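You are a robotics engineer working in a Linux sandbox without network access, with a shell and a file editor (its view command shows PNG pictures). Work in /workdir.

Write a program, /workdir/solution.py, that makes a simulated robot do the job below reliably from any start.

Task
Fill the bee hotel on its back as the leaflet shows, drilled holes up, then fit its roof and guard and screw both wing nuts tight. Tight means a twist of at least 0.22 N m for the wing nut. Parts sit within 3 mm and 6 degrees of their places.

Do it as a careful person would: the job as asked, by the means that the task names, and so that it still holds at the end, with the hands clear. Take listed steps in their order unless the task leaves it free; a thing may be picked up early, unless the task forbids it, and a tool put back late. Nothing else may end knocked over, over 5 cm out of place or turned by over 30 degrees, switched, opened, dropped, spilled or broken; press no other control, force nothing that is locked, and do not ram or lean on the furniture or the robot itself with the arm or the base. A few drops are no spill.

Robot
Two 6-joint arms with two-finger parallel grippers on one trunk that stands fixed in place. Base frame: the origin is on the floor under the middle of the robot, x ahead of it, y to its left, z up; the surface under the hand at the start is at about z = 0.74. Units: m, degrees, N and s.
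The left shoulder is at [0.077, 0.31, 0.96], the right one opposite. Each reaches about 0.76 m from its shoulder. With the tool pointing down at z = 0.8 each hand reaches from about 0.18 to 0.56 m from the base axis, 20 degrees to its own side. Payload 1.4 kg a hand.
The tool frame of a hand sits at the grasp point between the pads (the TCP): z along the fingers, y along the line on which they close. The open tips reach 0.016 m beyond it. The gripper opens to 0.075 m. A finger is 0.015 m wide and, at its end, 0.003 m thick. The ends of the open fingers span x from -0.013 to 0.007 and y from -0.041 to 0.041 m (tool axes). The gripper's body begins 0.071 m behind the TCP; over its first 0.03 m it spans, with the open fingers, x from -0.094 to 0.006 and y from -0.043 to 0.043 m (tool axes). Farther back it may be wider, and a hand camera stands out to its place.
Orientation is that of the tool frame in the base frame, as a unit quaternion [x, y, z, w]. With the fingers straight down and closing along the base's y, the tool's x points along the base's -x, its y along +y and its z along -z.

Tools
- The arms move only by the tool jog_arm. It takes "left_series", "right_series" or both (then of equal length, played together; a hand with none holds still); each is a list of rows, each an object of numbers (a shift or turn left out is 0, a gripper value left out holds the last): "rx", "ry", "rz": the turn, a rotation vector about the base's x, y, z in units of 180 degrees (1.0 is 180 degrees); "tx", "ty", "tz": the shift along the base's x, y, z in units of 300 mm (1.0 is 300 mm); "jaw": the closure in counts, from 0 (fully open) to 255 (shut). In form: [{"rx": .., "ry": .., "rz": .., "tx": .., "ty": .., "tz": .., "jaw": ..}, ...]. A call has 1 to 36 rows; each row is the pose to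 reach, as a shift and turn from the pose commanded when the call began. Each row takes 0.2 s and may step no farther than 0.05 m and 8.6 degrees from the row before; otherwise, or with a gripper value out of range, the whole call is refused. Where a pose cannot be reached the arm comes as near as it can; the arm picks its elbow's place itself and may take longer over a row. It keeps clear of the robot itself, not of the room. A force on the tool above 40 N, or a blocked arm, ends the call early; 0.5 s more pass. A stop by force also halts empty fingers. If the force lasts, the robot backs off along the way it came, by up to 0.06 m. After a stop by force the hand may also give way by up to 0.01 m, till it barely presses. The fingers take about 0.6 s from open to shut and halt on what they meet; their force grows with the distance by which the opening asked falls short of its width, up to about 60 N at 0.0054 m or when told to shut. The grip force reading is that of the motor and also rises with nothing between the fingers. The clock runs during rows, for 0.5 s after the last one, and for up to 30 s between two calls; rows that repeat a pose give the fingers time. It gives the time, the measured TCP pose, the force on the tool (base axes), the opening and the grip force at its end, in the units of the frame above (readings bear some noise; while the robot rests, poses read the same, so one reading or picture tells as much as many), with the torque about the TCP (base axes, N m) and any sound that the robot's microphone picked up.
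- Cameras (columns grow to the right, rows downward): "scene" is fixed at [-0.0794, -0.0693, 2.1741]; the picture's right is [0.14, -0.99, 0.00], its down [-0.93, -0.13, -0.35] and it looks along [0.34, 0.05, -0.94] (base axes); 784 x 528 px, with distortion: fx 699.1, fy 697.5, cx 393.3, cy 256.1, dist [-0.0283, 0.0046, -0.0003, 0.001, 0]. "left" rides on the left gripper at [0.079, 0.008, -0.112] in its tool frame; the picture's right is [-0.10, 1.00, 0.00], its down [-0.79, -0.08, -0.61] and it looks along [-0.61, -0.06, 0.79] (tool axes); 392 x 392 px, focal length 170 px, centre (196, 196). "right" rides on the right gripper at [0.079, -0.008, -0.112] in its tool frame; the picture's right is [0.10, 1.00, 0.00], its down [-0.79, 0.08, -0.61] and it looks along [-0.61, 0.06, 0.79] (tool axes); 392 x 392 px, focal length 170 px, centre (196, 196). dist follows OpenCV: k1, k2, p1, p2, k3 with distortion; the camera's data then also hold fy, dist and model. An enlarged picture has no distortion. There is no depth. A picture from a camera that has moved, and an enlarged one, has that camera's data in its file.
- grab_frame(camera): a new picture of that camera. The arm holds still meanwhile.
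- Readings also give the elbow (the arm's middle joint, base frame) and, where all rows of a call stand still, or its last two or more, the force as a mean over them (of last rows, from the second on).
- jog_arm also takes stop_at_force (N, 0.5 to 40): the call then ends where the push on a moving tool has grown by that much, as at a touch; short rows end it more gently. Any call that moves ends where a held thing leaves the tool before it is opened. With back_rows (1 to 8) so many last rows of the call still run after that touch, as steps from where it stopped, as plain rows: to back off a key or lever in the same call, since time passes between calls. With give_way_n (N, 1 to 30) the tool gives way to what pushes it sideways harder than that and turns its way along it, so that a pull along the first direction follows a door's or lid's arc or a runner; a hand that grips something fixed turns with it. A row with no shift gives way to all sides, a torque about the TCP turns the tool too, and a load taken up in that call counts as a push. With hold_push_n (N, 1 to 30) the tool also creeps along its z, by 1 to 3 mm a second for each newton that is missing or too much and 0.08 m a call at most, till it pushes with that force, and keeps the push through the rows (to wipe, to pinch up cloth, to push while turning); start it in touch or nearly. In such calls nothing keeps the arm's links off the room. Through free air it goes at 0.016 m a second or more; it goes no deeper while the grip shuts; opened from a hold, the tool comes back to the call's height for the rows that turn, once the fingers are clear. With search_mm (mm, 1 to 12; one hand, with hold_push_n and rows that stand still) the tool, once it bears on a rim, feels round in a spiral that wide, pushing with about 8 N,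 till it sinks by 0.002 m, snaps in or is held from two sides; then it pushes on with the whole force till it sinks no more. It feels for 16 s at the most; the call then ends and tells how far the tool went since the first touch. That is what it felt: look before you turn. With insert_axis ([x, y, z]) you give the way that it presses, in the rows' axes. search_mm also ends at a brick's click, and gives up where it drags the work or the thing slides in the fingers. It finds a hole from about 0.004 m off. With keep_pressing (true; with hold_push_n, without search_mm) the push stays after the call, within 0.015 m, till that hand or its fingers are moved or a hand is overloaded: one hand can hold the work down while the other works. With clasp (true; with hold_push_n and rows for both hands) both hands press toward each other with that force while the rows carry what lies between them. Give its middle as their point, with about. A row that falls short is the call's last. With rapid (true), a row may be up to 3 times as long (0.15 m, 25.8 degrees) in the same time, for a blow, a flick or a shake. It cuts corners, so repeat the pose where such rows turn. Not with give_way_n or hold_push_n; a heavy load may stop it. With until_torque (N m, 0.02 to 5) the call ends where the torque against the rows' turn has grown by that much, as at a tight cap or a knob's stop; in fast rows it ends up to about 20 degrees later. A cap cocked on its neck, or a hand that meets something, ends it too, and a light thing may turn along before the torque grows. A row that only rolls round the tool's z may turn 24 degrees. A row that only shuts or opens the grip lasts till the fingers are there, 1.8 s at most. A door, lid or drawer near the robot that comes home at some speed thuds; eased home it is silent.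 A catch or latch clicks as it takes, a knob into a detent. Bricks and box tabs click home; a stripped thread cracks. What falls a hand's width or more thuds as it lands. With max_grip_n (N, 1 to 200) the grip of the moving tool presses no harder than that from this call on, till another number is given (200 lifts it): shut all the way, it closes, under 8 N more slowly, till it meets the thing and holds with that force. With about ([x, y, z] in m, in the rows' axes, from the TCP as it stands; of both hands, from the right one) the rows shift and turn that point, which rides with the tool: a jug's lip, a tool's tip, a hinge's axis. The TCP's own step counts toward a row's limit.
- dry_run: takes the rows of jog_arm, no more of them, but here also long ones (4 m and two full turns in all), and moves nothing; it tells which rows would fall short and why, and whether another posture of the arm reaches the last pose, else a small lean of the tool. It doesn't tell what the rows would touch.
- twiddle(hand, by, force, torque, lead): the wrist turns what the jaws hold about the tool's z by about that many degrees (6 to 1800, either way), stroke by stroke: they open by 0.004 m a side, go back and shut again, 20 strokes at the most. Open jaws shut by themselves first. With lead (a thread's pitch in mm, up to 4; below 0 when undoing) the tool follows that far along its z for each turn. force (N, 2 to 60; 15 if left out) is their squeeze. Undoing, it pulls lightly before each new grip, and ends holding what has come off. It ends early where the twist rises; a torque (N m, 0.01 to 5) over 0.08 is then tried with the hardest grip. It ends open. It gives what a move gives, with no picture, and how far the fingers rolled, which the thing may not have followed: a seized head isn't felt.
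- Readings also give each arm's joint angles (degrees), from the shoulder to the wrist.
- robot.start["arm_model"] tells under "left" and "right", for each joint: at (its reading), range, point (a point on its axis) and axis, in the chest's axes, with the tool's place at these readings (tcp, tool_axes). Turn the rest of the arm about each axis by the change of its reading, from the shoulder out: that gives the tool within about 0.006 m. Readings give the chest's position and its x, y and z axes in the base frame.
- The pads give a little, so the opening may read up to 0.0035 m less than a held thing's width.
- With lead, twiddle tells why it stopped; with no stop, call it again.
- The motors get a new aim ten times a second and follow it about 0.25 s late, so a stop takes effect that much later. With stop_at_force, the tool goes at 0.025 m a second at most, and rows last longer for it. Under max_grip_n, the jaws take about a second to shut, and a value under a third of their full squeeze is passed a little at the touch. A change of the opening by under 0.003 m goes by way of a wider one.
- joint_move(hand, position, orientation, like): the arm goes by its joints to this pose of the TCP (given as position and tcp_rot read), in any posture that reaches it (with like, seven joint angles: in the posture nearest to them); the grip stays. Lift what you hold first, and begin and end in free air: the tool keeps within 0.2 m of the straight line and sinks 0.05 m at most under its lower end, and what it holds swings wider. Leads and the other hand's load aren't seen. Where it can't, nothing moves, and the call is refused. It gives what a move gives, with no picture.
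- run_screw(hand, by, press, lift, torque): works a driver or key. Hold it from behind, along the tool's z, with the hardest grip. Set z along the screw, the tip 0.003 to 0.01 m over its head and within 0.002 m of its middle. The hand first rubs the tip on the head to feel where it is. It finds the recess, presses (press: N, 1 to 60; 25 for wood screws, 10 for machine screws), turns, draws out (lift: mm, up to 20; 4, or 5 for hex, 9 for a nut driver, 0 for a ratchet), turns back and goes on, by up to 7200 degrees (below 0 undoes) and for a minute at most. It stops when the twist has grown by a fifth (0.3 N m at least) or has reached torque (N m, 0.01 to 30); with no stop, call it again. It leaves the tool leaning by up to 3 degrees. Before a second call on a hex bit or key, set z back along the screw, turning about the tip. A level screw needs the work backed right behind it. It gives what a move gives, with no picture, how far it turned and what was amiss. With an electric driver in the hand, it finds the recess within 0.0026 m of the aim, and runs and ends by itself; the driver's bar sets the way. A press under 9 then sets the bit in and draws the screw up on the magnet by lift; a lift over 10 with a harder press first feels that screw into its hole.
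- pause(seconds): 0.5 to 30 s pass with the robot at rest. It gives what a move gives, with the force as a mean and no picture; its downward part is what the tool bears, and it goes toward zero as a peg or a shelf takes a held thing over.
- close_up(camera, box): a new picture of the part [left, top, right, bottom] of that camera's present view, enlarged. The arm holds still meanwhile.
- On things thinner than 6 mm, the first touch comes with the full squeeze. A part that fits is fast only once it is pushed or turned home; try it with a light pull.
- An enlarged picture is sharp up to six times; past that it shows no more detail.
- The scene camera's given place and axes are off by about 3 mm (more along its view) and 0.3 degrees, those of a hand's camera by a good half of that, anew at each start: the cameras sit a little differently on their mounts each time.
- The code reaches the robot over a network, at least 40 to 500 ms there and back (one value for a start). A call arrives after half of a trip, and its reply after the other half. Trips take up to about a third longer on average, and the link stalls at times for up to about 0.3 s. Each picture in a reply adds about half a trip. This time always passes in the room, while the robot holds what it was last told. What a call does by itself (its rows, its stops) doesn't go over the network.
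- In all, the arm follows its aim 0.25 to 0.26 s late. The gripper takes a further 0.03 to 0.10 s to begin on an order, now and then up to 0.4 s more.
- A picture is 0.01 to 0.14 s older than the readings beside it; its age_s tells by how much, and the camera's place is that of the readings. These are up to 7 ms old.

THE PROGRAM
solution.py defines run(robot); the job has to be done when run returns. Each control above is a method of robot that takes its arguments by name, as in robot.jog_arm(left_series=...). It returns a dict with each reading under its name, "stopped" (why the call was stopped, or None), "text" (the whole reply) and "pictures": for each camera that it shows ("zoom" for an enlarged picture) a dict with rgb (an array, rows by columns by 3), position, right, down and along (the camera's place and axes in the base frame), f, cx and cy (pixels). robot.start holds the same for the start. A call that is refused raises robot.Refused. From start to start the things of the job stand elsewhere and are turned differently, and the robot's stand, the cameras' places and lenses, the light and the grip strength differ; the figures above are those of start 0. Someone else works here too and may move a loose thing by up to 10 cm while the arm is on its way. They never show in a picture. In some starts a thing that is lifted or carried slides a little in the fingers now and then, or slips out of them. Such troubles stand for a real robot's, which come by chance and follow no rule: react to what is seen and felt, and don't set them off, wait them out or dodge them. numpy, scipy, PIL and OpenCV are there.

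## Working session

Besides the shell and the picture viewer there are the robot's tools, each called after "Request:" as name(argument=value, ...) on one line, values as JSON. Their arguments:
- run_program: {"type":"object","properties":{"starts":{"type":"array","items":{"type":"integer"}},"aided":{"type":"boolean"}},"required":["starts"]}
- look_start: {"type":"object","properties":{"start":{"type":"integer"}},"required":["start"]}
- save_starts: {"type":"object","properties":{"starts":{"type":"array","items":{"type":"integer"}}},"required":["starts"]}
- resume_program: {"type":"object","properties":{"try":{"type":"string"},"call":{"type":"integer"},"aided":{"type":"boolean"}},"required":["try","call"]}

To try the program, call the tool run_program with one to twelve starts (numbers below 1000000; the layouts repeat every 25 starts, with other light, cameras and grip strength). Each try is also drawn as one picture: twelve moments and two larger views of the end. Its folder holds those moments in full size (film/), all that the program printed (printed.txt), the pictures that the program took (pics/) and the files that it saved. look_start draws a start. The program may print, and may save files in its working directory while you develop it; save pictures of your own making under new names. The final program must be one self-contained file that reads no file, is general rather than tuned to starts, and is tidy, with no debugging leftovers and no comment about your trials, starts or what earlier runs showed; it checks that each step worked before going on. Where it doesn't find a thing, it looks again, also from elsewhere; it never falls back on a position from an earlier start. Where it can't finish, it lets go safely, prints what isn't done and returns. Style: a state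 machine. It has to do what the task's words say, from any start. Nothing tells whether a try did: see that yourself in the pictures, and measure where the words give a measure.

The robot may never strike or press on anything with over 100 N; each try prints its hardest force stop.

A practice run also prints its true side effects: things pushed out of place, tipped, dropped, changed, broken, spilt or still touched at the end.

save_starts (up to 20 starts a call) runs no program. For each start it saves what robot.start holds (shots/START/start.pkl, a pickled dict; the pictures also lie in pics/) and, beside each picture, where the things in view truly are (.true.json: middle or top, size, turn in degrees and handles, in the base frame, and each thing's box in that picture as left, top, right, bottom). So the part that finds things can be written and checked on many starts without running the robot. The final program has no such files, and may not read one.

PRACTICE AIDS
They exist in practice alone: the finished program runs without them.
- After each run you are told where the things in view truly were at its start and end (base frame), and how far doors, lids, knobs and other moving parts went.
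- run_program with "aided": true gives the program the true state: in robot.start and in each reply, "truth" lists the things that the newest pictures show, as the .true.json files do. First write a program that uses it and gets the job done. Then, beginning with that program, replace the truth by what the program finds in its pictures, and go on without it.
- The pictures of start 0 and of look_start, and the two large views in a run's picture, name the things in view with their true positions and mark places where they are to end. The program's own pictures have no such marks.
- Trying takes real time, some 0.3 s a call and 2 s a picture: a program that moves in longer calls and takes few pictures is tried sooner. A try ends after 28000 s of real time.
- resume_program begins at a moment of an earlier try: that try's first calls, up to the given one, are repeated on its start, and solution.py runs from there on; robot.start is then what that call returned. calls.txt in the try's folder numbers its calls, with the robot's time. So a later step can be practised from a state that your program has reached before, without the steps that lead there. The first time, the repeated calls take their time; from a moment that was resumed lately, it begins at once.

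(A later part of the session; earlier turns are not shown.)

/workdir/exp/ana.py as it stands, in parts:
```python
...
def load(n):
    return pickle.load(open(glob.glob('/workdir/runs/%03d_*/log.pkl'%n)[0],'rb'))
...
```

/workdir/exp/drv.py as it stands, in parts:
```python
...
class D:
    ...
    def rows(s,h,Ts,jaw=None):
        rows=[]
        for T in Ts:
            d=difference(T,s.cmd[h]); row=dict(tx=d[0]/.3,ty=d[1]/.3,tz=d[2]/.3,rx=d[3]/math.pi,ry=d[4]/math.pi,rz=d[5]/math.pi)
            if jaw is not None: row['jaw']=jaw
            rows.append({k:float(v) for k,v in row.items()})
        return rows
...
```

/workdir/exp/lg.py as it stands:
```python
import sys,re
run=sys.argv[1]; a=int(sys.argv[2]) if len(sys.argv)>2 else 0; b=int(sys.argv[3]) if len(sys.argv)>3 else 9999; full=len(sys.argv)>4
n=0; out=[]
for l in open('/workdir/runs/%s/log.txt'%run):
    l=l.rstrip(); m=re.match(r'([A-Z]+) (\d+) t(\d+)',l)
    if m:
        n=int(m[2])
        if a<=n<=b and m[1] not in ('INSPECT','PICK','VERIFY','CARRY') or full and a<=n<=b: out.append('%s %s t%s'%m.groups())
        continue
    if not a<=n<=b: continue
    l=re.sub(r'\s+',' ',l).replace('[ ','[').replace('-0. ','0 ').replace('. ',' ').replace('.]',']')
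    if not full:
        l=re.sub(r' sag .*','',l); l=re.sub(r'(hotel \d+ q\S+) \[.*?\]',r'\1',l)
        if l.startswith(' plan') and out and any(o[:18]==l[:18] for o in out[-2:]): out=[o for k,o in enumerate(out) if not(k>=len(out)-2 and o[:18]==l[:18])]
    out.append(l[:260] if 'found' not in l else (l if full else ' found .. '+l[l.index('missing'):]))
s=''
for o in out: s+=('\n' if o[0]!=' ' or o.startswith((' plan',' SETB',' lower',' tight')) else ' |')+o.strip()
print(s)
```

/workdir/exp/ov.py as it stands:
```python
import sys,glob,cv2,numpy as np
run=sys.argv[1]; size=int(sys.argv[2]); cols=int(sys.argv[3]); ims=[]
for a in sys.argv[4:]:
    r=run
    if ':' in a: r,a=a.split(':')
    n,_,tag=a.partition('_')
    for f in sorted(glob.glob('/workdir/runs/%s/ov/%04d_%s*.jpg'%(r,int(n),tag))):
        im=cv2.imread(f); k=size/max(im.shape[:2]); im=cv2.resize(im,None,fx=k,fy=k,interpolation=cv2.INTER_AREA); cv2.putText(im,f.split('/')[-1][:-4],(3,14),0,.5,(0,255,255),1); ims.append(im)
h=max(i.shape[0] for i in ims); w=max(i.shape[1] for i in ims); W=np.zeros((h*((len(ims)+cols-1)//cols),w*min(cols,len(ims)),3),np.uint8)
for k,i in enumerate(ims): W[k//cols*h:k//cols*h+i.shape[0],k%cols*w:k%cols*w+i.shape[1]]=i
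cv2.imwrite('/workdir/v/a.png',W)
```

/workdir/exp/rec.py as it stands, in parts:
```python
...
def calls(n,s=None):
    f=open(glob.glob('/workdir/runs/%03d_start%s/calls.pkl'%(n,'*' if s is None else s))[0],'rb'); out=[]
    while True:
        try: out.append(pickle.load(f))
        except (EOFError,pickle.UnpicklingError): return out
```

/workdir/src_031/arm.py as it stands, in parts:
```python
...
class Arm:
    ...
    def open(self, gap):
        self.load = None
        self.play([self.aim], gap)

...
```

View /workdir/v/a.png

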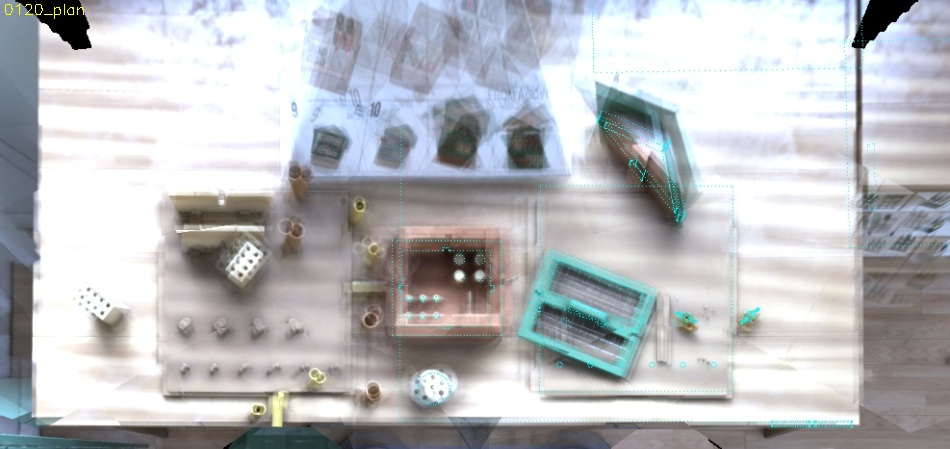

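View /workdir/v/b.png

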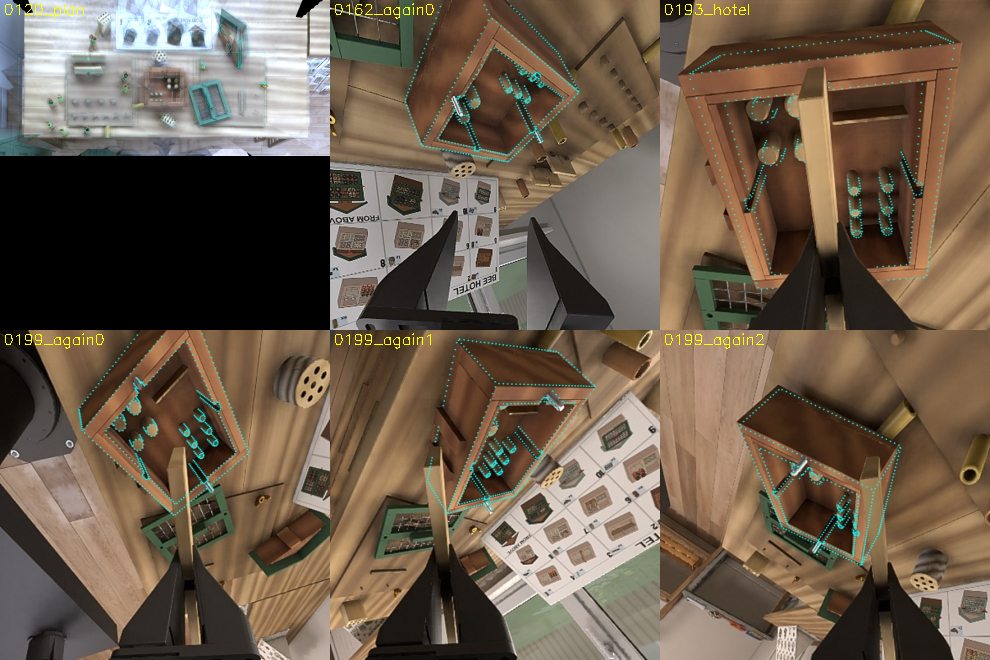

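```bash
cd /workdir; python exp/lg.py 031_start15 560 900 | cut -c1-700 | head -48
```

```text
SEARCH 562 t1023 |found .. missing {'nesting tube': 2} 2s |found .. missing {'nesting tube': 2} 3s |found .. missing {'nesting tube': 2} 2s |found .. missing {'nesting tube': 2} 1s |found .. missing {'nesting tube': 2} 1s |found .. missing {'nesting tube': 2} 1s
SURVEY 595 t1098 |again 684 q0.86 66 [17.3 23.3 -2.3 0.6 -0.4 -29.8] |found .. missing {'nesting tube': 2} 34s |found .. missing {'nesting tube': 1} 3s |found .. missing {} 0s
CHOOSE 690 t1222 |again 694 q0.85 2 [-0.8 0.6 -0.9 0 -0.1 0.3]
plan l nesting tube (0.623 0.215 0.750) yaw 7 tilt 90 r0.57 lean 45 skew 0 gap 46 -> spot (0.40 0.26) yaw 75 tilt 0 lean 45 cost 13.5 1.5s |glance 697 q0.80 [2 -0.8 -1.6 0 0.4 0.1] |grasp 700 [0.5 -1.1 1.8 0 -0.2 -0.3] gap 21.3 of 24.0 |hotel 562 q0.17 load q0.66 [0.3 -2.3 -0.5 0.2 0.1 0.2]
CHOOSE 707 t1270 |again 711 q0.95 2 [1.1 -0.4 -0.5 0.1 0 0 ]
plan l nesting tube (0.394 0.166 0.776) yaw 60 tilt 0 r0.36 lean 5 skew 0 gap 46 -> place lean 5 cost 2.7 0.4s |glance 714 q0.61 [-0.9 -1 -1.7 -0.4 -0.3 0 ] |grasp 717 [0.2 -0.5 -0.1 0.1 -0.2 -0.2] gap 22.6 of 24.0 |side q0.77 [-5.8 2.3 -2.5 0.4 -0.1 0.1] across 0.80 |hotel 719 q0.76 both q0.59 [1.2 -0.9 -0.1 -1.4 0 -0.1] foot [3.1 -1.3 91 ] |hotel 725 q0.79 load q0.75 [-0.1 0 0.1 0 -0.1 0 ] foot [0.4 1.3 69.8]
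lower 738 goal 16 STUCK (-1.6 -2.1 56) (-4.8 0.3 54) w(-0.6 -0.5 56) (-2.1 -0.8 56) (-4.7 0.5 54) w(-0.3 0.9 55) (-1.6 2.7 56) (-4.9 3.6 54) w(-1.0 -0.7 55) (-7.5 1.6 54) (0.1 -0.2 69)
SETBACK 738 Setback the nesting tube did not go in
RECOVER 738 t1355 |side q0.79 [-3.8 4.7 -1.7 0.6 -0.3 0.3] across 0.60 |hotel 742 q0.76 both q0.74 [-8.1 -2.1 -3 2.2 -8.9 0.3] SLID foot [-8.9 -1.1 96 ] |side q0.78 [-3.4 4.3 -0.4 0.5 -0.3 0.1] across 0.41 |hotel 748 q0.81 both q0.78 [-0.1 0.1 0.5 -0.2 0 0 ] foot [-0.4 -1.9 88.2] |hotel 754 q0.82 load q0.71 [-0.1 0 0.1 0 0.1 0 ] foot [-1.9 -0.6 70.4] |hotel 757 q0.83 load q0.70 [-0.1 0.1 -0.1 -0.1 -0.1 0 ] foot [0.8 -0.9 70.3]
lower 769 goal 19 STUCK (1.6 -0.6 56) (8.5 4.3 54) w(-0.2 -0.2 55) (0.9 1.4 56) (8.3 6.5 53) w(0.7 1.0 54) (7.5 5.6 53) w(0.7 0.3 53) (8.5 5.1 52) (0.9 -0.1 72)
SETBACK 769 Setback the nesting tube did not go in
RECOVER 769 t1437 |side q0.80 [-3.3 4.8 -0.6 0.7 -0.2 0.2] across 0.42 |hotel 773 q0.81 both q0.36 [0 -0.1 -0.2 0.3 -0.1 0.1] foot [-0.3 -2.8 86.2] |hotel 779 q0.81 load q0.54 [-8.4 -0.4 3.9 0.2 -8 0.1] SLID foot [-4.8 -4.7 66.1] |side q0.78 [-3.3 4.8 -0.6 0.7 -0.2 0.2] across 0.42 |both q0.43 [-0.1 0.6 0.1 -0.4 0 -0.1] foot [2.5 -2 71.7] |hotel 786 q0.83 load q0.45 [-0.2 0.2 0.1 0 -0.1 0 ] foot [0.3 0.4 71.9]
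lower 797 goal 19 STUCK (0.3 0.3 52) (5.5 7.9 47) w(1.4 3.8 48) (3.4 10.3 44) w(-0.4 7.0 46) (2.9 12.0 42) w(-0.6 5.8 44) (1.8 14.0 37) (0.1 1.4 75)
SETBACK 797 Setback the nesting tube did not go in
RECOVER 797 t1508 |load q0.17 [-0.5 0 -0.2 0.3 -0.2 0.1]
CHOOSE 806 t1523 |again 810 q0.83 2 [2.2 6.1 -19.9 -44.8 78.3 0.4]
plan l nesting tube (0.407 0.268 0.757) yaw 143 tilt 90 r0.35 lean 45 skew 0 gap 46 -> spot (0.40 0.26) yaw 75 tilt 0 lean 45 cost 13.7 3.7s |glance 813 q0.63 [0.5 -0.6 -0.3 0.1 -0.1 0.3] |grasp 816 [-1.8 1.1 -0.3 0 0.5 -0.1] gap 21.4 of 24.0 |load q0.66 [0 -2.3 -0.2 0.3 0.1 0.2]
CHOOSE 823 t1560 |again 827 q0.93 2 [1.2 0.3 -0.5 0.1 0 0 ]
plan l nesting tube (0.394 0.167 0.776) yaw 60 tilt 0 r0.36 lean 15 skew 0 gap 46 -> place lean 15 cost 2.8 0.3s |glance 830 q0.69 [-2.2 -0.8 -2.5 0.3 0.7 0 ] |grasp 833 [-0.1 0.3 0.1 0 0.3 -0.2] gap 22.6 of 24.0 |side q0.80 [-2.6 4.7 -2 0.4 -0.4 0.3] across 0.78 |hotel 835 q0.82 both q0.71 [0.6 -2.3 0 0.1 0 0 ] foot [-4.2 4.7 92.2] |hotel 841 q0.85 load q0.65 [0 0.1 0.2 -0.1 0 0 ] foot [-2.1 1.6 72.9] |hotel 844 q0.85 load q0.63 [0 0.1 0.1 -0.2 0 0 ] foot [2.6 1.2 71.2]
lower 855 goal 19 STUCK (3.2 -0.7 55) (1.9 4.0 53) w(3.5 0.7 54) (2.3 1.7 54) w(3.6 1.8 55) (4.6 2.9 53) w(4.0 -0.8 54) (2.8 3.4 53) (0.7 -0.1 70)
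SETBACK 855 Setback the nesting tube did not go in
RECOVER 855 t1644 |side q0.79 [-1.4 3.2 -0.7 0.4 -0.5 0.3] across 0.58 |hotel 859 q0.80 both q0.68 [7.7 0.2 -4.2 -0.2 8.9 0 ] SLID foot [-1.6 -5.9 95.4] |side q0.77 [0.8 3.2 -0.8 -0.1 -0.7 0 ] across 0.80 |hotel 865 q0.80 both q0.73 [-0.2 -0.2 0.1 0.1 -0.1 -0.1] foot [-1.5 -0.1 89.9] |hotel 871 q0.79 load q0.66 [0 0 0.2 -0.1 0.2 0 ] foot [2.6 0.8 71.5] |hotel 874 q0.80 load q0.71 [0 -0.1 0.2 0 0.2 0 ] foot [0.2 0.2 71.6]
lower 897 goal 19 ok (0.2 0.4 56) (-1.4 3.1 55) w(-0.3 0.2 56) (-0.7 1.1 56) (-4.6 6.1 54) w(-0.1 -1.4 55) (-7.6 11.0 50) w(-2.9 0.3 52) (-9.1 9.9 46) w(-5.2 -3.7 46) (-9.0 1.7 40) w(-8.6 0.5 40) (-11.3 4.1 36) w(-11.4 3.1 37) (-14.0 6.6 33) w(-6.2 -4.5 33) ( |hotel 902 q0.78 |part 903 q0.25 [0.1 0 1 0.4 -0.1 0 ] |hotel 905 q0.75 |part 906 q0.31 [0 0 9.6 -0.1 0 0 ] |hotel 908 q0.67 |part 909 q0.34 [0.7 -0.1 26.2 1.2 -0.5 0 ]
```

```bash
cd /workdir; python exp/lg.py 031_start15 420 565 | cut -c1-900 | tail -12; ls runs/031_start15/ov | awk '$0>"0490" && $0<"0570"' | tr '\n' ' '
```

```text
CHOOSE 447 t806 |again 451 q0.87 2 [-2.9 0.9 0.9 0.2 0.1 -0.8]
plan l nesting tube (0.573 0.137 0.770) yaw -1 tilt 0 r0.54 lean 25 skew 0 gap 46 -> place lean 25 cost 5.1 0.2s |glance 455 q0.84 [1.1 -0.8 2.3 0.5 0.8 0 ] |grasp 458 [2.3 -1.2 4.1 -0.3 -0.4 -0.1] gap 22.3 of 24.0 |side q0.87 [-4 2.7 -1.4 0.7 0 -0.2] across 0.83 |hotel 460 q0.81 both q0.74 [-0.6 0.2 -3.9 -2.1 -1.1 1 ] SLID foot [4.8 -1.3 105.1] |hotel 466 q0.79 load q0.66 [0.2 0 0.1 0 0.3 0 ] foot [-0.9 2.7 74.3] |hotel 469 q0.85 load q0.65 [0.2 0 0.1 0 0.3 0 ] foot [0.2 2.3 72.9]
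lower 474 goal 16 ok (-0.6 1.0 53) (-0.1 0.9 30) (-0.0 0.8 18) (0.1 0.0 11) |hotel 479 q0.81 |part 480 q0.71 [0.3 -1.1 0 -0.7 0 0 ]
CHOOSE 480 t865 |again 484 q0.95 2 [-1.2 -0.6 0.4 -0.1 -0.2 -0.3]
plan l nesting tube (0.266 0.393 0.766) yaw -0 tilt 2 r0.23 lean 16 skew 0 gap 46 -> place lean 15 cost 4.5 0.2s |glance 487 q0.69 [1.7 -1.8 -0.4 -0.3 -0.2 0.2] |grasp 490 [-1.6 0.7 -0.9 0.1 0.1 0 ] gap 22.6 of 24.0 |side q0.82 [-0.3 4.6 0 0.7 -0.8 0.1] across 0.42 |hotel 492 q0.80 both q0.78 [-0.1 -2.2 -1.8 0.1 -0.3 0 ] SLID foot [-2.2 -1.1 94.8] |hotel 498 q0.78 load q0.66 [0 0 0.2 0 0.1 0 ] foot [0.6 0.2 73.4]
lower 503 goal 19 ok (-0.2 -0.7 51) (-1.0 -1.4 28) (-1.1 0.2 17) (-0.7 0.2 15) |hotel 508 q0.78 |part 509 q0.62 [0.8 -0.3 -0.6 0.1 0.2 0 ]
CHOOSE 509 t917 |again 513 q0.91 2 [0 1.7 -0.7 0.3 0.1 -0.1]
plan l nesting tube (0.696 0.253 0.767) yaw -0 tilt 0 r0.64 lean 40 skew 0 gap 46 -> spot (0.40 0.30) yaw 0 tilt 0 lean 40 cost 12.1 0.3s |glance 517 q0.83 [-0.2 0.2 -2.8 0.4 1.2 0.3] |grasp 520 [0.1 -0.6 1.3 0 0 -0.1] gap 22.1 of 24.0 |hotel 508 q0.78 load q0.85 [0.7 -2.2 -1.9 0.1 0.7 0 ]
CHOOSE 527 t955 |again 531 q0.91 2 [-0.5 1.6 -0.5 0.3 0.2 0 ]
plan l nesting tube (0.402 0.300 0.776) yaw -0 tilt 0 r0.34 lean 10 skew 0 gap 46 -> place lean 10 cost 3.8 0.2s |glance 534 q0.72 [-0.3 -2 -3.2 0 0.5 0.1] |grasp 537 [1 1.3 0.8 0.2 -0.3 -0.1] gap 22.2 of 24.0 |side q0.83 [-2.3 5 -1.6 0.8 -0.5 0.2] across 0.42 |hotel 539 q0.87 both q0.56 [1.4 -1.4 -4.6 -0.1 -0.6 0 ] SLID foot [-3.1 1.9 98 ] |hotel 545 q0.91 load q0.63 [-0.3 0 0.6 -0.3 -0.2 -0.1] foot [-1.5 1.5 70.6] |hotel 548 q0.89 load q0.75 [-0.5 -0.1 1.1 -0.7 0.3 -0.2] foot [-0.1 -0.8 69.9]
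lower 553 goal 19 ok (-1.4 0.0 52) (-1.1 -0.3 29) (-0.4 0.2 20) (-0.6 -0.1 11) |hotel 558 q0.32 |hotel 560 q0.23 |hotel 562 q0.17
SEARCH 562 t1023 |found .. missing {'nesting tube': 2} 2s |found .. missing {'nesting tube': 2} 3s |found .. missing {'nesting tube': 2} 2s |found .. missing {'nesting tube': 2} 1s |found .. missing {'nesting tube': 2} 1s |found .. missing {'nesting tube': 2} 1s
0492_hotel.jpg 0496_load.jpg 0496_side.jpg 0498_hotel.jpg 0499_load.jpg 0508_hotel.jpg 0509_part.jpg 0513_again0.jpg 0513_again1.jpg 0517_glance.jpg 0523_load.jpg 0531_again0.jpg 0531_again1.jpg 0534_glance.jpg 0539_hotel.jpg 0543_load.jpg 0543_side.jpg 0545_hotel.jpg 0546_load.jpg 0548_hotel.jpg 0549_load.jpg 0558_hotel.jpg 0560_hotel.jpg 0562_hotel.jpg 
```

```bash
cd /workdir; python exp/ov.py 031_start15 330 3 543_side 548_hotel 549_load 558_hotel 560_hotel 562_hotel; sed -n '550,560p' runs/031_start15/calls.txt | cut -c1-260; grep -n -A12 '^CARRY 537' runs/031_start15/log.txt | cut -c1-200 | grep '!'
```

```text
550 998.3 s jog_arm
551 1000.3 s jog_arm
552 1001.9 s jog_arm
553 1003.5 s jog_arm
554 1004.6 s jog_arm
555 1010.2 s jog_arm
556 1012.2 s jog_arm
557 1013.4 s jog_arm
558 1013.5 s close_up
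559 1017.8 s jog_arm
560 1017.9 s close_up
```

View /workdir/v/a.png

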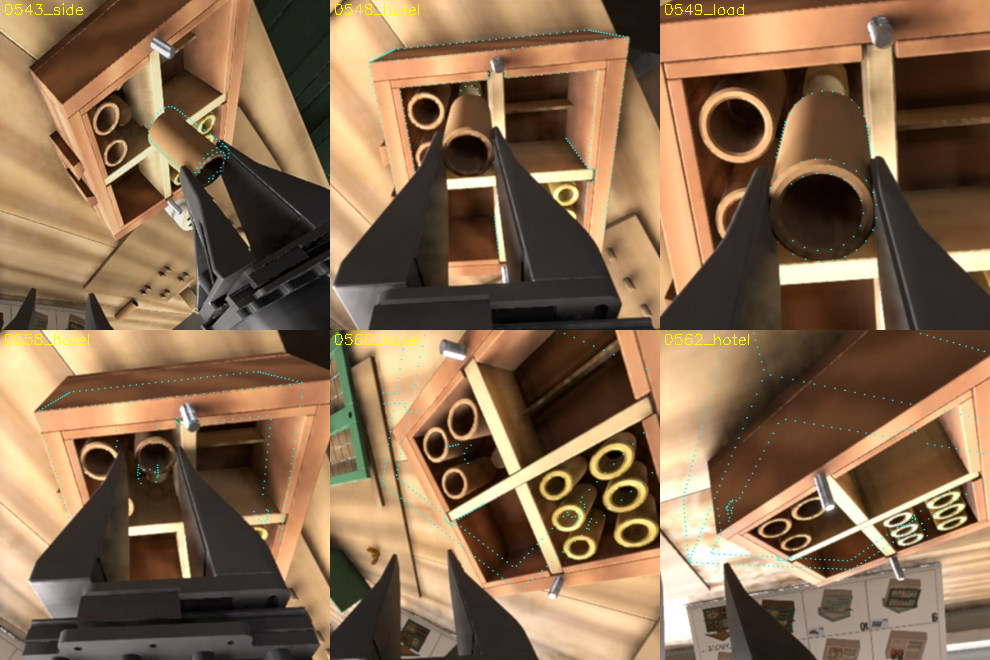

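```bash
cd /workdir; cat exp/rec.py; cat > exp/cl.py <<'E'
import sys,pickle,numpy as np,os
np.set_printoptions(precision=1,suppress=True,linewidth=220)
name=sys.argv[1]; a,b=int(sys.argv[2]),int(sys.argv[3]); f=open('/workdir/runs/%s/calls.pkl'%name,'rb'); n=min(int(x[:4]) for x in os.listdir('/workdir/runs/%s/st'%name))
while n<b:
    c=pickle.load(f)
    if c[0]=='note': continue
    n+=1
    if n>=a and 'clock' in c[2] and 'left_position' in c[2]:
        s='left' if 'left_series' in c[1] else 'right' if 'right_series' in c[1] else None
        if s is None: print(n,c[0],c[2]['clock']); continue
        r=c[2]; rows=c[1][s+'_series']; l=rows[-1]
        print(n,s[0],'t%.1f'%r['clock'],len(rows),'cmd',np.array([l['tx'],l['ty'],l['tz']])*300,np.array([l['rx'],l['ry'],l['rz']])*180,l.get('jaw',''),'p',np.array(r[s+'_position'])*1000,'q',np.array(r[s+'_joint angles'])[[0,1,3,4,5,6]],'F',np.array(r[s+'_ft_force']),'gap %.1f'%(r[s+'_finger_gap']*1e3),r['stopped'] or '')
E
python exp/cl.py 031_start15 538 562;  python exp/lg.py 031_start15 100 260 | cut -c1-400 | grep -i case
```

```text
import sys; sys.path[:0]=['/workdir/src','/workdir/exp']
import pickle, time, glob
class Rec:
    def __init__(s,robot):
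        s.robot=robot; s.start=robot.start; s.Refused=robot.Refused; s.f=open('calls.pkl','wb'); s.n=0; s.note('start',robot.start)
    def note(s,tag,data=None):
        pickle.dump(('note',tag,data),s.f); s.f.flush()
    def __getattr__(s,name):
        fn=getattr(s.robot,name)
        def call(**kw):
            r=fn(**kw); s.n+=1; pickle.dump((name,kw,r),s.f); s.f.flush(); return r
        return call
def calls(n,s=None):
    f=open(glob.glob('/workdir/runs/%03d_start%s/calls.pkl'%(n,'*' if s is None else s))[0],'rb'); out=[]
    while True:
        try: out.append(pickle.load(f))
        except (EOFError,pickle.UnpicklingError): return out
538 l t979.6 28 cmd [ -74.7 -444.9   71.4] [-0.1 -0.2 60.3]  p [ 332.3 -146.7  915.4] q [ 51.1  55.6  40.1  80.5  80.3 111.1] F [ 0.3 -0.9 -0.4] gap 22.1 
540 r t984.7 19 cmd [173.  299.7 -37.5] [ 27.  -23.7  80.4]  p [ 414.8 -245.7  968.7] q [ -1.8  29.7  72.8  80.1  60.6 -24.7] F [ 1.  -0.7  0.2] gap 26.5 
542 r t988.1 13 cmd [-173.  -299.7   37.5] [-27.   23.7 -80.4]  p [ 242.7 -542.3 1005.1] q [-53.1  19.9  76.   87.2  91.8   7.3] F [-2.2  3.  -2.1] gap 26.5 
544 l t992.0 14 cmd [ -2.2   0.4 -26.7] [-0.4  0.6 -0.3]  p [ 330.7 -147.9  886.5] q [ 51.1  54.6  48.7  72.9  79.6 111. ] F [-0.4  1.4 -0.1] gap 22.1 
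547 l t996.1 13 cmd [-1.7  0.1  0.6] [-0.4 -0.1  0. ]  p [ 327.8 -147.9  887.1] q [ 51.3  53.6  50.5  71.7  79.4 111.2] F [-0.9  0.7 -1.5] gap 22.1 
550 l t998.3 6 cmd [ -1.7  -0.2 -21.2] [ 0.4 -0.4 -0.2]  p [ 327.1 -147.7  868.5] q [ 51.5  53.4  55.   67.2  79.8 111.2] F [-0.2  0.2 -0.2] gap 22.1 
551 l t1000.3 7 cmd [ -0.2  -0.1 -22.5] [ 0.1  0.  -0. ]  p [ 326.7 -148.3  845.8] q [ 51.6  54.1  58.8  62.6  79.9 111.2] F [ 0.9  0.4 -0.8] gap 22.1 
552 l t1001.9 5 cmd [ -0.  -0. -12.] [-0. -0.  0.]  p [ 326.8 -149.1  836.9] q [ 51.6  54.6  60.   60.7  79.8 111.3] F [ 0.8 -0.2  0. ] gap 22.1 
553 l t1003.5 4 cmd [ 0.2 -0.3 -2.7] [-0.1 -0.1  0. ]  p [ 328.5 -147.8  828. ] q [ 51.4  55.2  61.1  59.2  79.8 111.4] F [-4.8  5.1 -0.2] gap 22.1 
554 l t1004.6 3 cmd [ 0.9  0.1 -0.5] [-0.4 -0.   0.2]  p [ 327.2 -148.8  827.6] q [ 51.6  55.1  61.3  58.9  79.9 111.4] F [ 0.9 -0.3 -0.5] gap 22.1 
555 l t1010.2 1 cmd [0. 0. 0.] [0. 0. 0.] 143 p [ 328.7 -149.2  828.2] q [ 51.5  55.   61.4  58.5  80.  111.5] F [ 1.5 -0.2  0.3] gap 27.4 
556 l t1012.2 7 cmd [ 0.4 -0.7 49.9] [-0.6 -0.7  0.1]  p [ 325.3 -140.1  845. ] q [ 51.4  54.6  57.6  65.6  80.9 111.3] F [ 0.1 -0.4 -5.9] gap 27.6 
557 l t1013.4 3 cmd [0. 0. 0.] [0. 0. 0.]  p [ 325.3 -140.1  845.1] q [ 51.4  54.6  57.6  65.6  80.9 111.3] F [ 0.  -0.6 -5.3] gap 27.6 
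559 l t1017.8 18 cmd [74.5 49.8 14.4] [-29.7 -26.8 -56.6]  p [400.4 -99.8 888.9] q [37.2 49.5 64.7 43.8 57.7 40.7] F [ 0.7 -1.5 -0.5] gap 33.1 
561 l t1023.0 22 cmd [-129.6  -89.   -13.4] [ 34.4 -37.8   0.3]  p [ 272.  -188.   882.1] q [ 71.2  53.6  50.   59.1 116.7  52.6] F [0.2 0.2 0.6] gap 33.1 
plan r case (0.442 -0.120 0.788) yaw -100 tilt 0 r0.42 lean 0 skew 0 gap 38 -> spot (0.34 -0.09) yaw -120 tilt 0 lean 0 cost 10.7 0.2s |glance 167 q0.89 [-0.2 2.8 -1 0.1 0 0.3] |grasp 171 [0.5 -1.6 0.4 -0.1 0.2 -0.3] gap 15.8 of 15.7 |load q0.88 [0.5 0.8 0.6 -0.1 -0.2 -0.1]
```

```bash
cd /workdir; python exp/lg.py 031_start17 0 2000 | grep -n -E "SETBACK|roof|guard|nut|SEARCH|SURVEY|tighten" | cut -c1-520 | tail -42
```

```text
4:SURVEY 31 t86 |again 120 q0.90 66 [0.1 0.4 -0.4 0.1 0.2 0 ] |found .. missing {} 26s
17:SETBACK 253 Setback the way is out of reach
62:plan r roof (0.680 -0.394 0.787) yaw 175 tilt 1 r0.63 lean 30 skew 0 gap 31 -> place lean 30 cost 7.4 0.0s |glance 715 q0.83 [0.1 -0.2 3.5 -0.2 0 0 ] |grasp 719 [-1 0.3 1.5 -0.1 0 -0.1] gap 9.0 of 9.2 |side q0.87 [-0.2 -2.1 -0.5 -0.5 0.3 -0.2] across 0.84 |hotel 721 q0.86 both q0.74 [-0.1 1.6 -0.1 0.2 -0.4 -0.1] foot [-1.2 -1.5 98.9] |hotel 727 q0.87 load q0.82 [0.1 0 -0.6 0.1 0.3 0.1] foot [-2.6 2.6 81.4] |hotel 730 q0.81 load q0.82 [0.1 -0.1 -0.6 0.2 0.3 0 ] foot [1.6 -0.6 74.4]
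64:SETBACK 741 Setback the roof did not go in
67:SETBACK 765 Setback the roof did not go in
71:plan r guard (0.468 -0.268 0.765) yaw 90 tilt 1 r0.41 lean 1 skew 0 gap 33 -> place lean 0 cost 0.6 0.0s |glance 797 q0.90 [2 1.8 2.9 0.1 -0.2 0.1] |grasp 800 [-0.1 -0.5 0.6 -0.2 0.1 0 ] gap 11.1 of 11.2 |side q0.90 [-0.6 -1.6 -2.9 -0.2 0.3 -0.4] across 0.38 |hotel 802 q0.93 both q0.80 [0.3 1.4 -0.1 0.7 0.3 0 ] foot [0.5 -3.4 54.3] |hotel 808 q0.85 load q0.81 [0 -0.3 0 -0.6 -0.2 0.1] foot [-0.2 0.6 32.1]
74:plan r wing nut (0.343 -0.235 0.749) yaw 93 tilt 0 r0.29 lean 0 skew 0 gap 25 -> place lean 0 cost 3.2 0.0s |glance 824 q0.57 [-1 0.7 -0.5 -0.4 -0.3 0.6] |grasp 827 [0.9 -1.5 0.7 0 0.4 -0.3] gap 14.0 of 14.4 |side q0.97 [3.2 -1 -1.4 -0.4 -0.3 -0.3] across 0.67 |hotel 829 q0.86 both q0.70 [0.9 1.4 -2.1 0 -0.6 0.3] SLID foot [0 -0.9 49 ] |hotel 835 q0.87 load q0.66 [0.3 0 -0.7 -0.1 -0.1 -0.1] foot [-2 0.3 25.5] |hotel 838 q0.88 load q0.62 [-0.2 0 0.3 0.1 0 -0.1] foot [-0.9 -2.5 25.1]
77:tighten 913 True q6 6 -> 42 0.21 0.25 0.28 0.30 0.35 0.37 0.41 0.45
79:plan r wing nut (0.489 -0.531 0.746) yaw 89 tilt 1 r0.49 lean 1 skew 0 gap 36 -> place lean 0 cost 4.4 0.0s |glance 934 q0.54 [-1.4 -0.8 1.7 -0.1 0.2 0.3] |grasp 937 [0.6 1.1 1.2 0.1 -0.1 0.1] gap 14.2 of 14.4 |side q0.82 [-3 0.6 -2.8 -0.3 -0.1 -0.1] across 0.40 |hotel 939 q0.87 both q0.46 [-1.1 0.9 -0.8 0 -0.9 0.7] foot [1.3 -5.5 46.5] |hotel 945 q0.86 load q0.35 [-0.5 0.7 -0.7 -0.2 0.3 0.1] foot [3.3 -1.4 23.5] |hotel 948 q0.87 load q0.38 [-0.5 0.8 -0.5 -0.2 0.3 0.1] foot [-1.9 1.1 29.6]
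82:SEARCH 958 t2149 |found .. missing {'wing nut': 1} 2s |found .. missing {} 3s
84:plan r wing nut (0.409 0.069 0.829) yaw 104 tilt 0 r0.51 lean 50 skew 0 gap 57 -> spot (0.40 -0.31) yaw -90 tilt 12 lean 38 cost 16.3 0.5s |again 971 q0.47 2 [0.5 2.9 2.6 5.3 -5.4 -8.7]
85:SEARCH 971 t2186 |found .. missing {'wing nut': 1} 5s |found .. missing {'wing nut': 1} 4s |found .. missing {'wing nut': 1} 4s |found .. missing {'wing nut': 1} 1s |found .. missing {'wing nut': 1} 2s
86:SURVEY 998 t2260 |again 1087 q0.83 66 [-1.4 1.6 -0.2 0.1 0.2 0.2] |found .. missing {'wing nut': 1} 13s |found .. missing {} 6s
88:plan r wing nut (0.411 0.074 0.829) yaw -73 tilt 0 r0.51 lean 50 skew 0 gap 57 -> spot (0.40 -0.31) yaw -90 tilt 12 lean 38 cost 16.2 0.5s |again 1091 q0.46 2 [-1.3 -0.1 -1.3 -0.3 -0.8 -9.2]
89:SEARCH 1091 t2405 |found .. missing {'wing nut': 1} 4s |found .. missing {'wing nut': 1} 3s
90:SURVEY 1100 t2427 |again 1189 q0.86 66 [1 0.4 -0.4 0.1 0.2 0 ] |found .. missing {'wing nut': 1} 16s |found .. missing {} 2s
92:plan r wing nut (0.407 -0.086 0.830) yaw 9 tilt 2 r0.41 lean 19 skew 0 gap 36 -> place lean 20 cost 9.3 0.1s |glance 1196 q0.71 [-0.2 -1.1 0.2 -1 -0.5 0 ] |grasp 1199 [-0.1 -0.7 -0.2 0 0.4 0 ] gap 14.3 of 14.4 |hotel 1201 q0.25 |! 1202 stopped in row 5 (right hand): the held thing left the tool; the commanded pose is now the measured one
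93:SETBACK 1203 Slip the wing nut left the fingers
95:SEARCH 1205 t2602 |found .. missing {'wing nut': 1} 3s |found .. missing {'wing nut': 1} 5s |found .. missing {'wing nut': 1} 2s |found .. missing {'wing nut': 1} 5s |found .. missing {'wing nut': 1} 3s
96:SURVEY 1232 t2679 |again 1321 q0.85 66 [-4 83.6 -0.1 -0.2 -0.1 -7.2] |found .. missing {'wing nut': 1} 15s |found .. missing {} 2s
98:plan l wing nut (0.393 -0.002 0.831) yaw 2 tilt 1 r0.45 lean 10 skew 0 gap 36 -> place lean 10 cost 7.4 2.4s |again 1326 q1.01 2 [1.5 -1.5 -0.1 0 0 -0.2]
99:plan r wing nut (0.394 -0.004 0.831) yaw 2 tilt 1 r0.45 lean 50 skew 0 gap 57 -> spot (0.40 -0.31) yaw -90 tilt 12 lean 38 cost 15.8 2.7s |glance 1331 q0.59 [-1.4 4 0 -0.2 -0.8 0.8] |glance 1333 q0.65 [1.2 -1.1 -0.2 -0.1 -0.7 2.4] |grasp 1336 [-1.8 2.5 -0.3 -0.1 0.1 0.3] gap 34.1 of 35.4 |! 1337 stopped in row 6 (right hand): the held thing left the tool; the commanded pose is now the measured one
100:SETBACK 1338 Slip the wing nut left the fingers
102:SEARCH 1340 t2877 |found .. missing {'wing nut': 1} 5s |found .. missing {'wing nut': 1} 3s |found .. missing {'wing nut': 1} 4s |found .. missing {'wing nut': 1} 4s |found .. missing {'wing nut': 1} 3s
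103:SURVEY 1366 t2948 |again 1455 q0.84 66 [-3.7 -71.8 -0.5 0.1 0 2.9] |found .. missing {'wing nut': 1} 14s |found .. missing {} 2s
```

```bash
cd /workdir; python exp/lg.py 031_start17 925 960 | cut -c1-1200; python exp/lg.py 031_start17 715 795 | grep -E "lower|RECOVER" | cut -c1-600; python exp/ov.py 031_start17 330 3 931_again0 934_glance 943_side 943_load 949_load 958_part 971_again0 971_again1 1091_again0
```

```text
CHOOSE 927 t2076 |again 931 q0.90 2 [0.3 0.9 0.6 -0.1 0.1 -0.6]
plan r wing nut (0.489 -0.531 0.746) yaw 89 tilt 1 r0.49 lean 1 skew 0 gap 36 -> place lean 0 cost 4.4 0.0s |glance 934 q0.54 [-1.4 -0.8 1.7 -0.1 0.2 0.3] |grasp 937 [0.6 1.1 1.2 0.1 -0.1 0.1] gap 14.2 of 14.4 |side q0.82 [-3 0.6 -2.8 -0.3 -0.1 -0.1] across 0.40 |hotel 939 q0.87 both q0.46 [-1.1 0.9 -0.8 0 -0.9 0.7] foot [1.3 -5.5 46.5] |hotel 945 q0.86 load q0.35 [-0.5 0.7 -0.7 -0.2 0.3 0.1] foot [3.3 -1.4 23.5] |hotel 948 q0.87 load q0.38 [-0.5 0.8 -0.5 -0.2 0.3 0.1] foot [-1.9 1.1 29.6]
lower 951 goal 6 ok (-0.8 -0.6 10) (-0.7 -0.7 8)
SCREW 954 t2140 |hotel 957 q0.85 |part 958 q0.41 [0.4 1.1 4.4 -0.2 0.3 14.2]
SEARCH 958 t2149 |found .. missing {'wing nut': 1} 2s |found .. missing {} 3s
lower 741 goal 0 STUCK (0.9 0.2 57) (-0.8 -0.1 53) w(3.0 0.7 53) (1.3 -0.1 53) w(3.8 -0.1 53) (3.5 0.5 53) w(3.5 1.6 53) (0.8 0.3 53) (1.7 0.7 75)
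RECOVER 741 t1593 |side q0.87 [-0.7 -1.2 0.4 -0.4 0.4 0 ] across 0.84 |hotel 745 q0.87 both q0.73 [0.2 0.1 -0.2 0 0.1 0 ] foot [-0.6 0.8 92.1] |hotel 751 q0.85 load q0.81 [0.2 0 -0.7 0.1 0.4 0.1] foot [2.2 1.6 76.1] |hotel 754 q0.85 load q0.79 [0.1 0 -0.3 0.1 0.1 0.1] foot [0.2 1.8 78.7]
lower 765 goal 0 STUCK (0.8 -0.2 58) (-0.3 -0.5 52) w(1.7 0.9 52) (0.3 0.7 52) w(2.3 0.2 52) (1.0 -0.1 52) w(1.6 0.6 53) (0.1 -0.2 52) (-0.2 1.0 74)
RECOVER 765 t1657 |side q0.85 [0.1 -2.4 -0.2 -0.6 0.3 -0.1] across 0.85 |hotel 769 q0.86 both q0.73 [0.1 0 -0.1 0.1 0.2 0 ] foot [-0.2 0.6 93.4] |hotel 775 q0.83 load q0.82 [0.1 -0.1 -0.6 0 0.3 0 ] foot [0.4 -0.4 72.7] |hotel 778 q0.84 load q0.80 [0.1 0 -0.5 0.1 0.3 0 ] foot [-1.9 0 77.6]
lower 784 goal -0 ok (-2.0 -0.2 61) (-1.8 -0.6 48) (-1.8 0.0 25) (-2.1 -0.9 4) (-2.5 -0.5 -0) |hotel 789 q0.87 |part 790 q0.81 [-0.3 1.1 -1.9 -0.6 0.3 -0.1]
```

View /workdir/v/a.png

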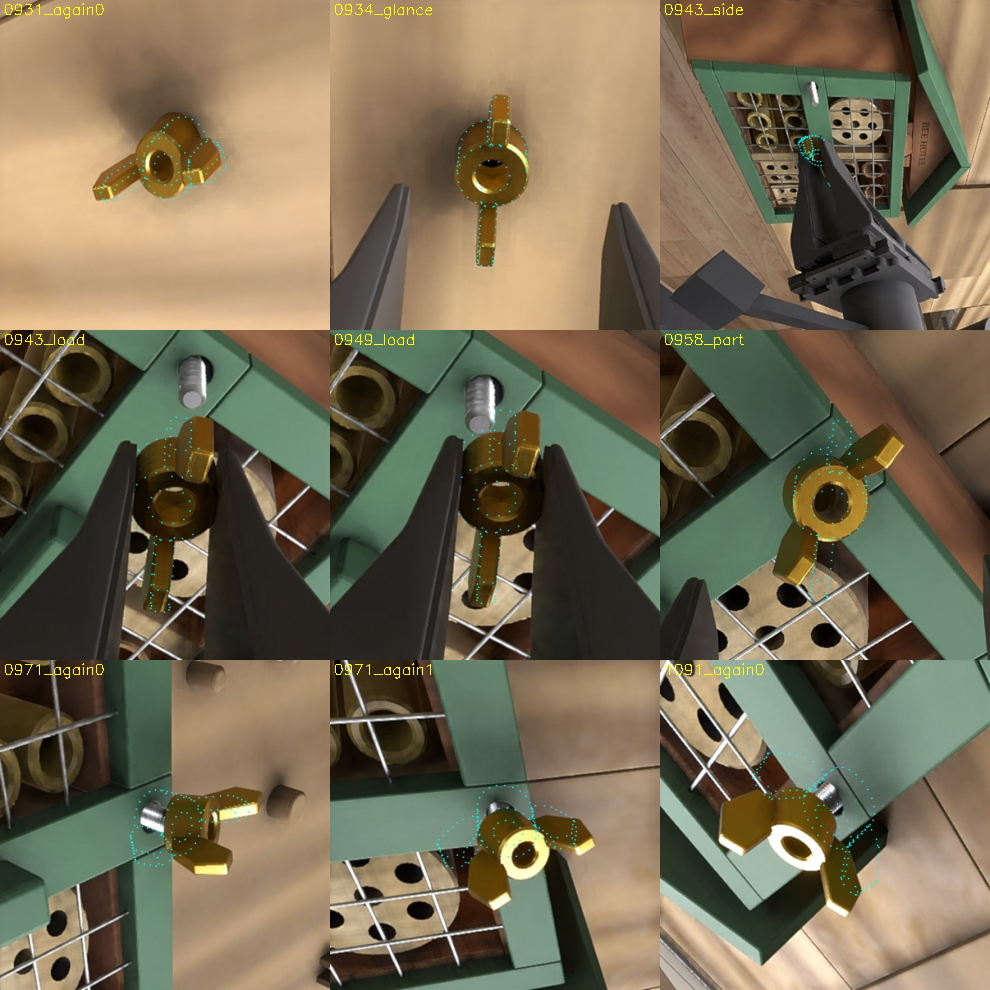

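```bash
cd /workdir; ls runs/031_start12/ runs/031_start12/film; python -c "
import cv2
print(cv2.imread('runs/031_start12/film.png').shape)
import glob
for f in sorted(glob.glob('runs/031_start12/film/*'))[-3:]: print(f, getattr(cv2.imread(f),'shape',None))"; for s in 12 14 16 18 19 21 22 23; do echo "== $s"; grep -E "tighten|SETBACK|SEARCH|^SURVEY|  ! " runs/031_start$s/log.txt | cut -c1-170; done
```

```text
runs/031_start12/:
calls.pkl
calls.txt
film
film.png
log.txt
ov
pics
printed.txt
solution.py
st

runs/031_start12/film:
00_0s.png
01_59s.png
02_107s.png
03_199s.png
04_310s.png
05_431s.png
06_665s.png
07_866s.png
08_1068s.png
09_1320s.png
10_1549s.png
11_1888s.png
(1000, 1280, 3)
runs/031_start12/film/09_1320s.png (400, 640, 3)
runs/031_start12/film/10_1549s.png (400, 640, 3)
runs/031_start12/film/11_1888s.png (400, 640, 3)
== 12
SURVEY 31 t78 cpu13 #0
  SETBACK 188 Setback the short divider can't be approached
SEARCH 530 t945 cpu82 #12
      ! 831 stopped in row 16 (left hand): the torque grew by the amount asked; the commanded pose is now the measured one
    tighten 831 True q6 -11 -> -46 0.22 0.25 0.29 0.33 0.38 0.39 0.43
      ! 937 stopped in row 23 (right hand): the torque grew by the amount asked; the commanded pose is now the measured one
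    tighten 937 True q6 57 -> 94 0.24 0.26 0.28 0.35 0.36 0.36 0.41 0.43
== 14
SURVEY 31 t80 cpu13 #0
  SETBACK 674 Setback the roof did not go in
      ! 831 stopped in row 23 (right hand): the torque grew by the amount asked; the commanded pose is now the measured one
    tighten 831 False q6 60 -> 100 0.19 0.21 0.23 0.26 0.32 0.35 0.35 0.38 0.41
      ! 849 stopped in row 2 (right hand): the torque grew by the amount asked; the commanded pose is now the measured one
    tighten 849 True q6 -70 -> -54 0.32 0.33 0.41 0.44
      ! 956 stopped in row 19 (right hand): the torque grew by the amount asked; the commanded pose is now the measured one
    tighten 956 True q6 34 -> 56 0.29 0.31 0.35 0.34 0.41 0.46
== 16
SURVEY 31 t79 cpu15 #0
  SETBACK 223 Setback the short divider did not go in
      ! 595 heard: thud
      ! 595 stopped in row 9 (left hand): the held thing left the tool; the commanded pose is now the measured one
  SETBACK 596 Slip the drilled block left the fingers
SEARCH 598 t1036 cpu107 #13
      ! 668 stopped in row 3 (left hand): the held thing left the tool; the commanded pose is now the measured one
  SETBACK 669 Slip the birch log left the fingers
SEARCH 671 t1171 cpu113 #14
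      ! 725 stopped in row 8 (right hand): the held thing left the tool; the commanded pose is now the measured one
  SETBACK 726 Slip the roof left the fingers
SEARCH 728 t1274 cpu117 #15
  SETBACK 802 Setback the guard did not go in
      ! 924 stopped in row 4 (right hand): the torque grew by the amount asked; the commanded pose is now the measured one
    tighten 924 True q6 -65 -> -28 0.18 0.23 0.28 0.32 0.33 0.38 0.41 0.45
      ! 1033 stopped in row 21 (right hand): the torque grew by the amount asked; the commanded pose is now the measured one
    tighten 1033 True q6 46 -> 83 0.22 0.24 0.26 0.30 0.33 0.38 0.42 0.43
== 18
SURVEY 31 t78 cpu12 #0
      ! 681 stopped in row 5 (right hand): the held thing left the tool; the commanded pose is now the measured one
  SETBACK 682 Slip the guard left the fingers
SEARCH 684 t1267 cpu93 #16
      ! 822 stopped in row 3 (right hand): the torque grew by the amount asked; the commanded pose is now the measured one
    tighten 822 True q6 -72 -> -37 0.23 0.27 0.35 0.37 0.40 0.41 0.41 0.49
      ! 976 stopped in row 4 (right hand): the torque grew by the amount asked; the commanded pose is now the measured one
    tighten 976 True q6 -72 -> -40 0.22 0.29 0.31 0.36 0.35 0.39 0.43
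== 19
SURVEY 31 t74 cpu12 #0
      ! 812 stopped in row 18 (left hand): the torque grew by the amount asked; the commanded pose is now the measured one
    tighten 812 True q6 -25 -> -65 0.19 0.22 0.26 0.29 0.32 0.36 0.38 0.41 0.43
      ! 923 stopped in row 14 (right hand): the torque grew by the amount asked; the commanded pose is now the measured one
    tighten 923 True q6 -0 -> 36 0.18 0.23 0.26 0.28 0.33 0.36 0.39 0.42
== 21
SURVEY 31 t77 cpu12 #0
      ! 842 stopped in row 15 (left hand): the torque grew by the amount asked; the commanded pose is now the measured one
    tighten 842 True q6 -5 -> -46 0.18 0.23 0.27 0.28 0.32 0.36 0.40 0.41 0.44
      ! 955 stopped in row 18 (right hand): the torque grew by the amount asked; the commanded pose is now the measured one
    tighten 955 True q6 27 -> 55 0.22 0.25 0.30 0.33 0.37 0.42
== 22
SURVEY 31 t90 cpu13 #0
      ! 789 stopped in row 17 (left hand): the torque grew by the amount asked; the commanded pose is now the measured one
    tighten 789 True q6 -21 -> -58 0.21 0.26 0.28 0.30 0.34 0.39 0.40 0.44
      ! 903 stopped in row 25 (right hand): the torque grew by the amount asked; the commanded pose is now the measured one
    tighten 903 False q6 81 -> 102 0.22 0.26 0.30 0.32
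      ! 916 stopped in row 2 (right hand): the torque grew by the amount asked; the commanded pose is now the measured one
    tighten 916 True q6 -66 -> -32 0.20 0.23 0.27 0.30 0.36 0.37 0.42 0.45
== 23
SURVEY 31 t87 cpu13 #0
      ! 371 right hand out of reach, approached as far as the arm can: row 2 (row 2: the arm would meet the robot's body; short by 0.007 m and 0.0 degrees)
  SETBACK 371 Setback right hand out of reach, approached as far as the arm can
      ! 854 stopped in row 24 (right hand): the torque grew by the amount asked; the commanded pose is now the measured one
    tighten 854 False q6 67 -> 102 0.19 0.24 0.28 0.31 0.32 0.41 0.24
      ! 870 stopped in row 3 (right hand): the torque grew by the amount asked; the commanded pose is now the measured one
    tighten 870 True q6 -60 -> -35 0.25 0.30 0.35 0.36 0.37 0.42
SURVEY 882 t1934 cpu135 #18
      ! 1068 stopped in row 24 (right hand): the torque grew by the amount asked; the commanded pose is now the measured one
    tighten 1068 True q6 68 -> 86 0.30 0.36 0.36 0.41 0.43
```

```bash
cd /workdir; cat > exp/ends.py <<'E'
import sys,glob,cv2,numpy as np
ims=[]
for s in sys.argv[2:]:
    f=sorted(glob.glob('/workdir/runs/%s_start%s/pics/*.png'%(sys.argv[1],s)))
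    im=cv2.imread('/workdir/runs/%s_start%s/film.png'%(sys.argv[1],s))[600:,640:]
    im=cv2.resize(im[40:360,160:480],(250,250),interpolation=cv2.INTER_AREA); cv2.putText(im,s,(3,16),0,.6,(0,255,255),2); ims.append(im)
ims+=[0*ims[0]]*(-len(ims)%4)
cv2.imwrite('/workdir/v/a.png',np.vstack([np.hstack(ims[k:k+4]) for k in range(0,len(ims),4)]))
E
python -c "
import cv2
im=cv2.imread('/workdir/runs/031_start16/film.png'); cv2.imwrite('/workdir/v/b.png',cv2.resize(im[600:],None,fx=.78,fy=.78,interpolation=cv2.INTER_AREA))"
```

```text
(no output)
```

View /workdir/v/b.png

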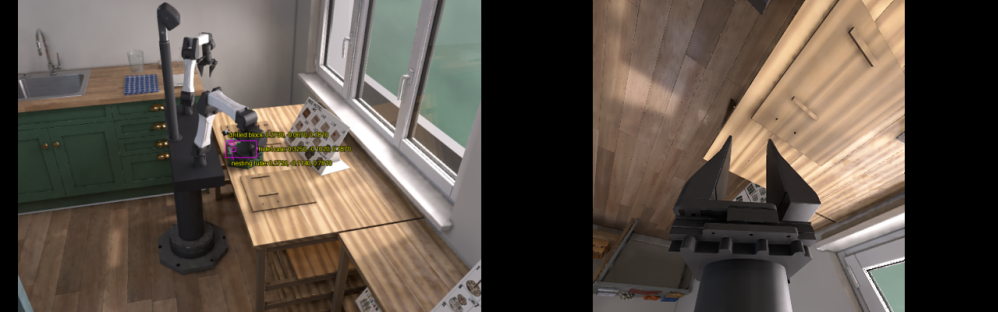

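```bash
cd /workdir; cat > exp/ends.py <<'E'
import sys,glob,cv2,numpy as np
ims=[]
for s in sys.argv[2:]:
    f=sorted(glob.glob('/workdir/runs/%s_start%s/ov/*_hotel.jpg'%(sys.argv[1],s)))[-1]
    im=cv2.resize(cv2.imread(f),(250,250),interpolation=cv2.INTER_AREA); cv2.putText(im,s,(3,16),0,.6,(0,255,255),2); ims.append(im)
ims+=[0*ims[0]]*(-len(ims)%4)
cv2.imwrite('/workdir/v/a.png',np.vstack([np.hstack(ims[k:k+4]) for k in range(0,len(ims),4)]))
E
python exp/ends.py 031 12 14 16 18 19 21 22 23; ls runs/031_start12/pics | tail -3; ls runs/031_start12/pics | wc -l; cat runs/031_start12/printed.txt
```

```text
933_zoom.png
935_zoom.json
935_zoom.png
644
pick: the short divider can't be approached
The bee hotel is filled, and its roof, guard and nuts are on.
```

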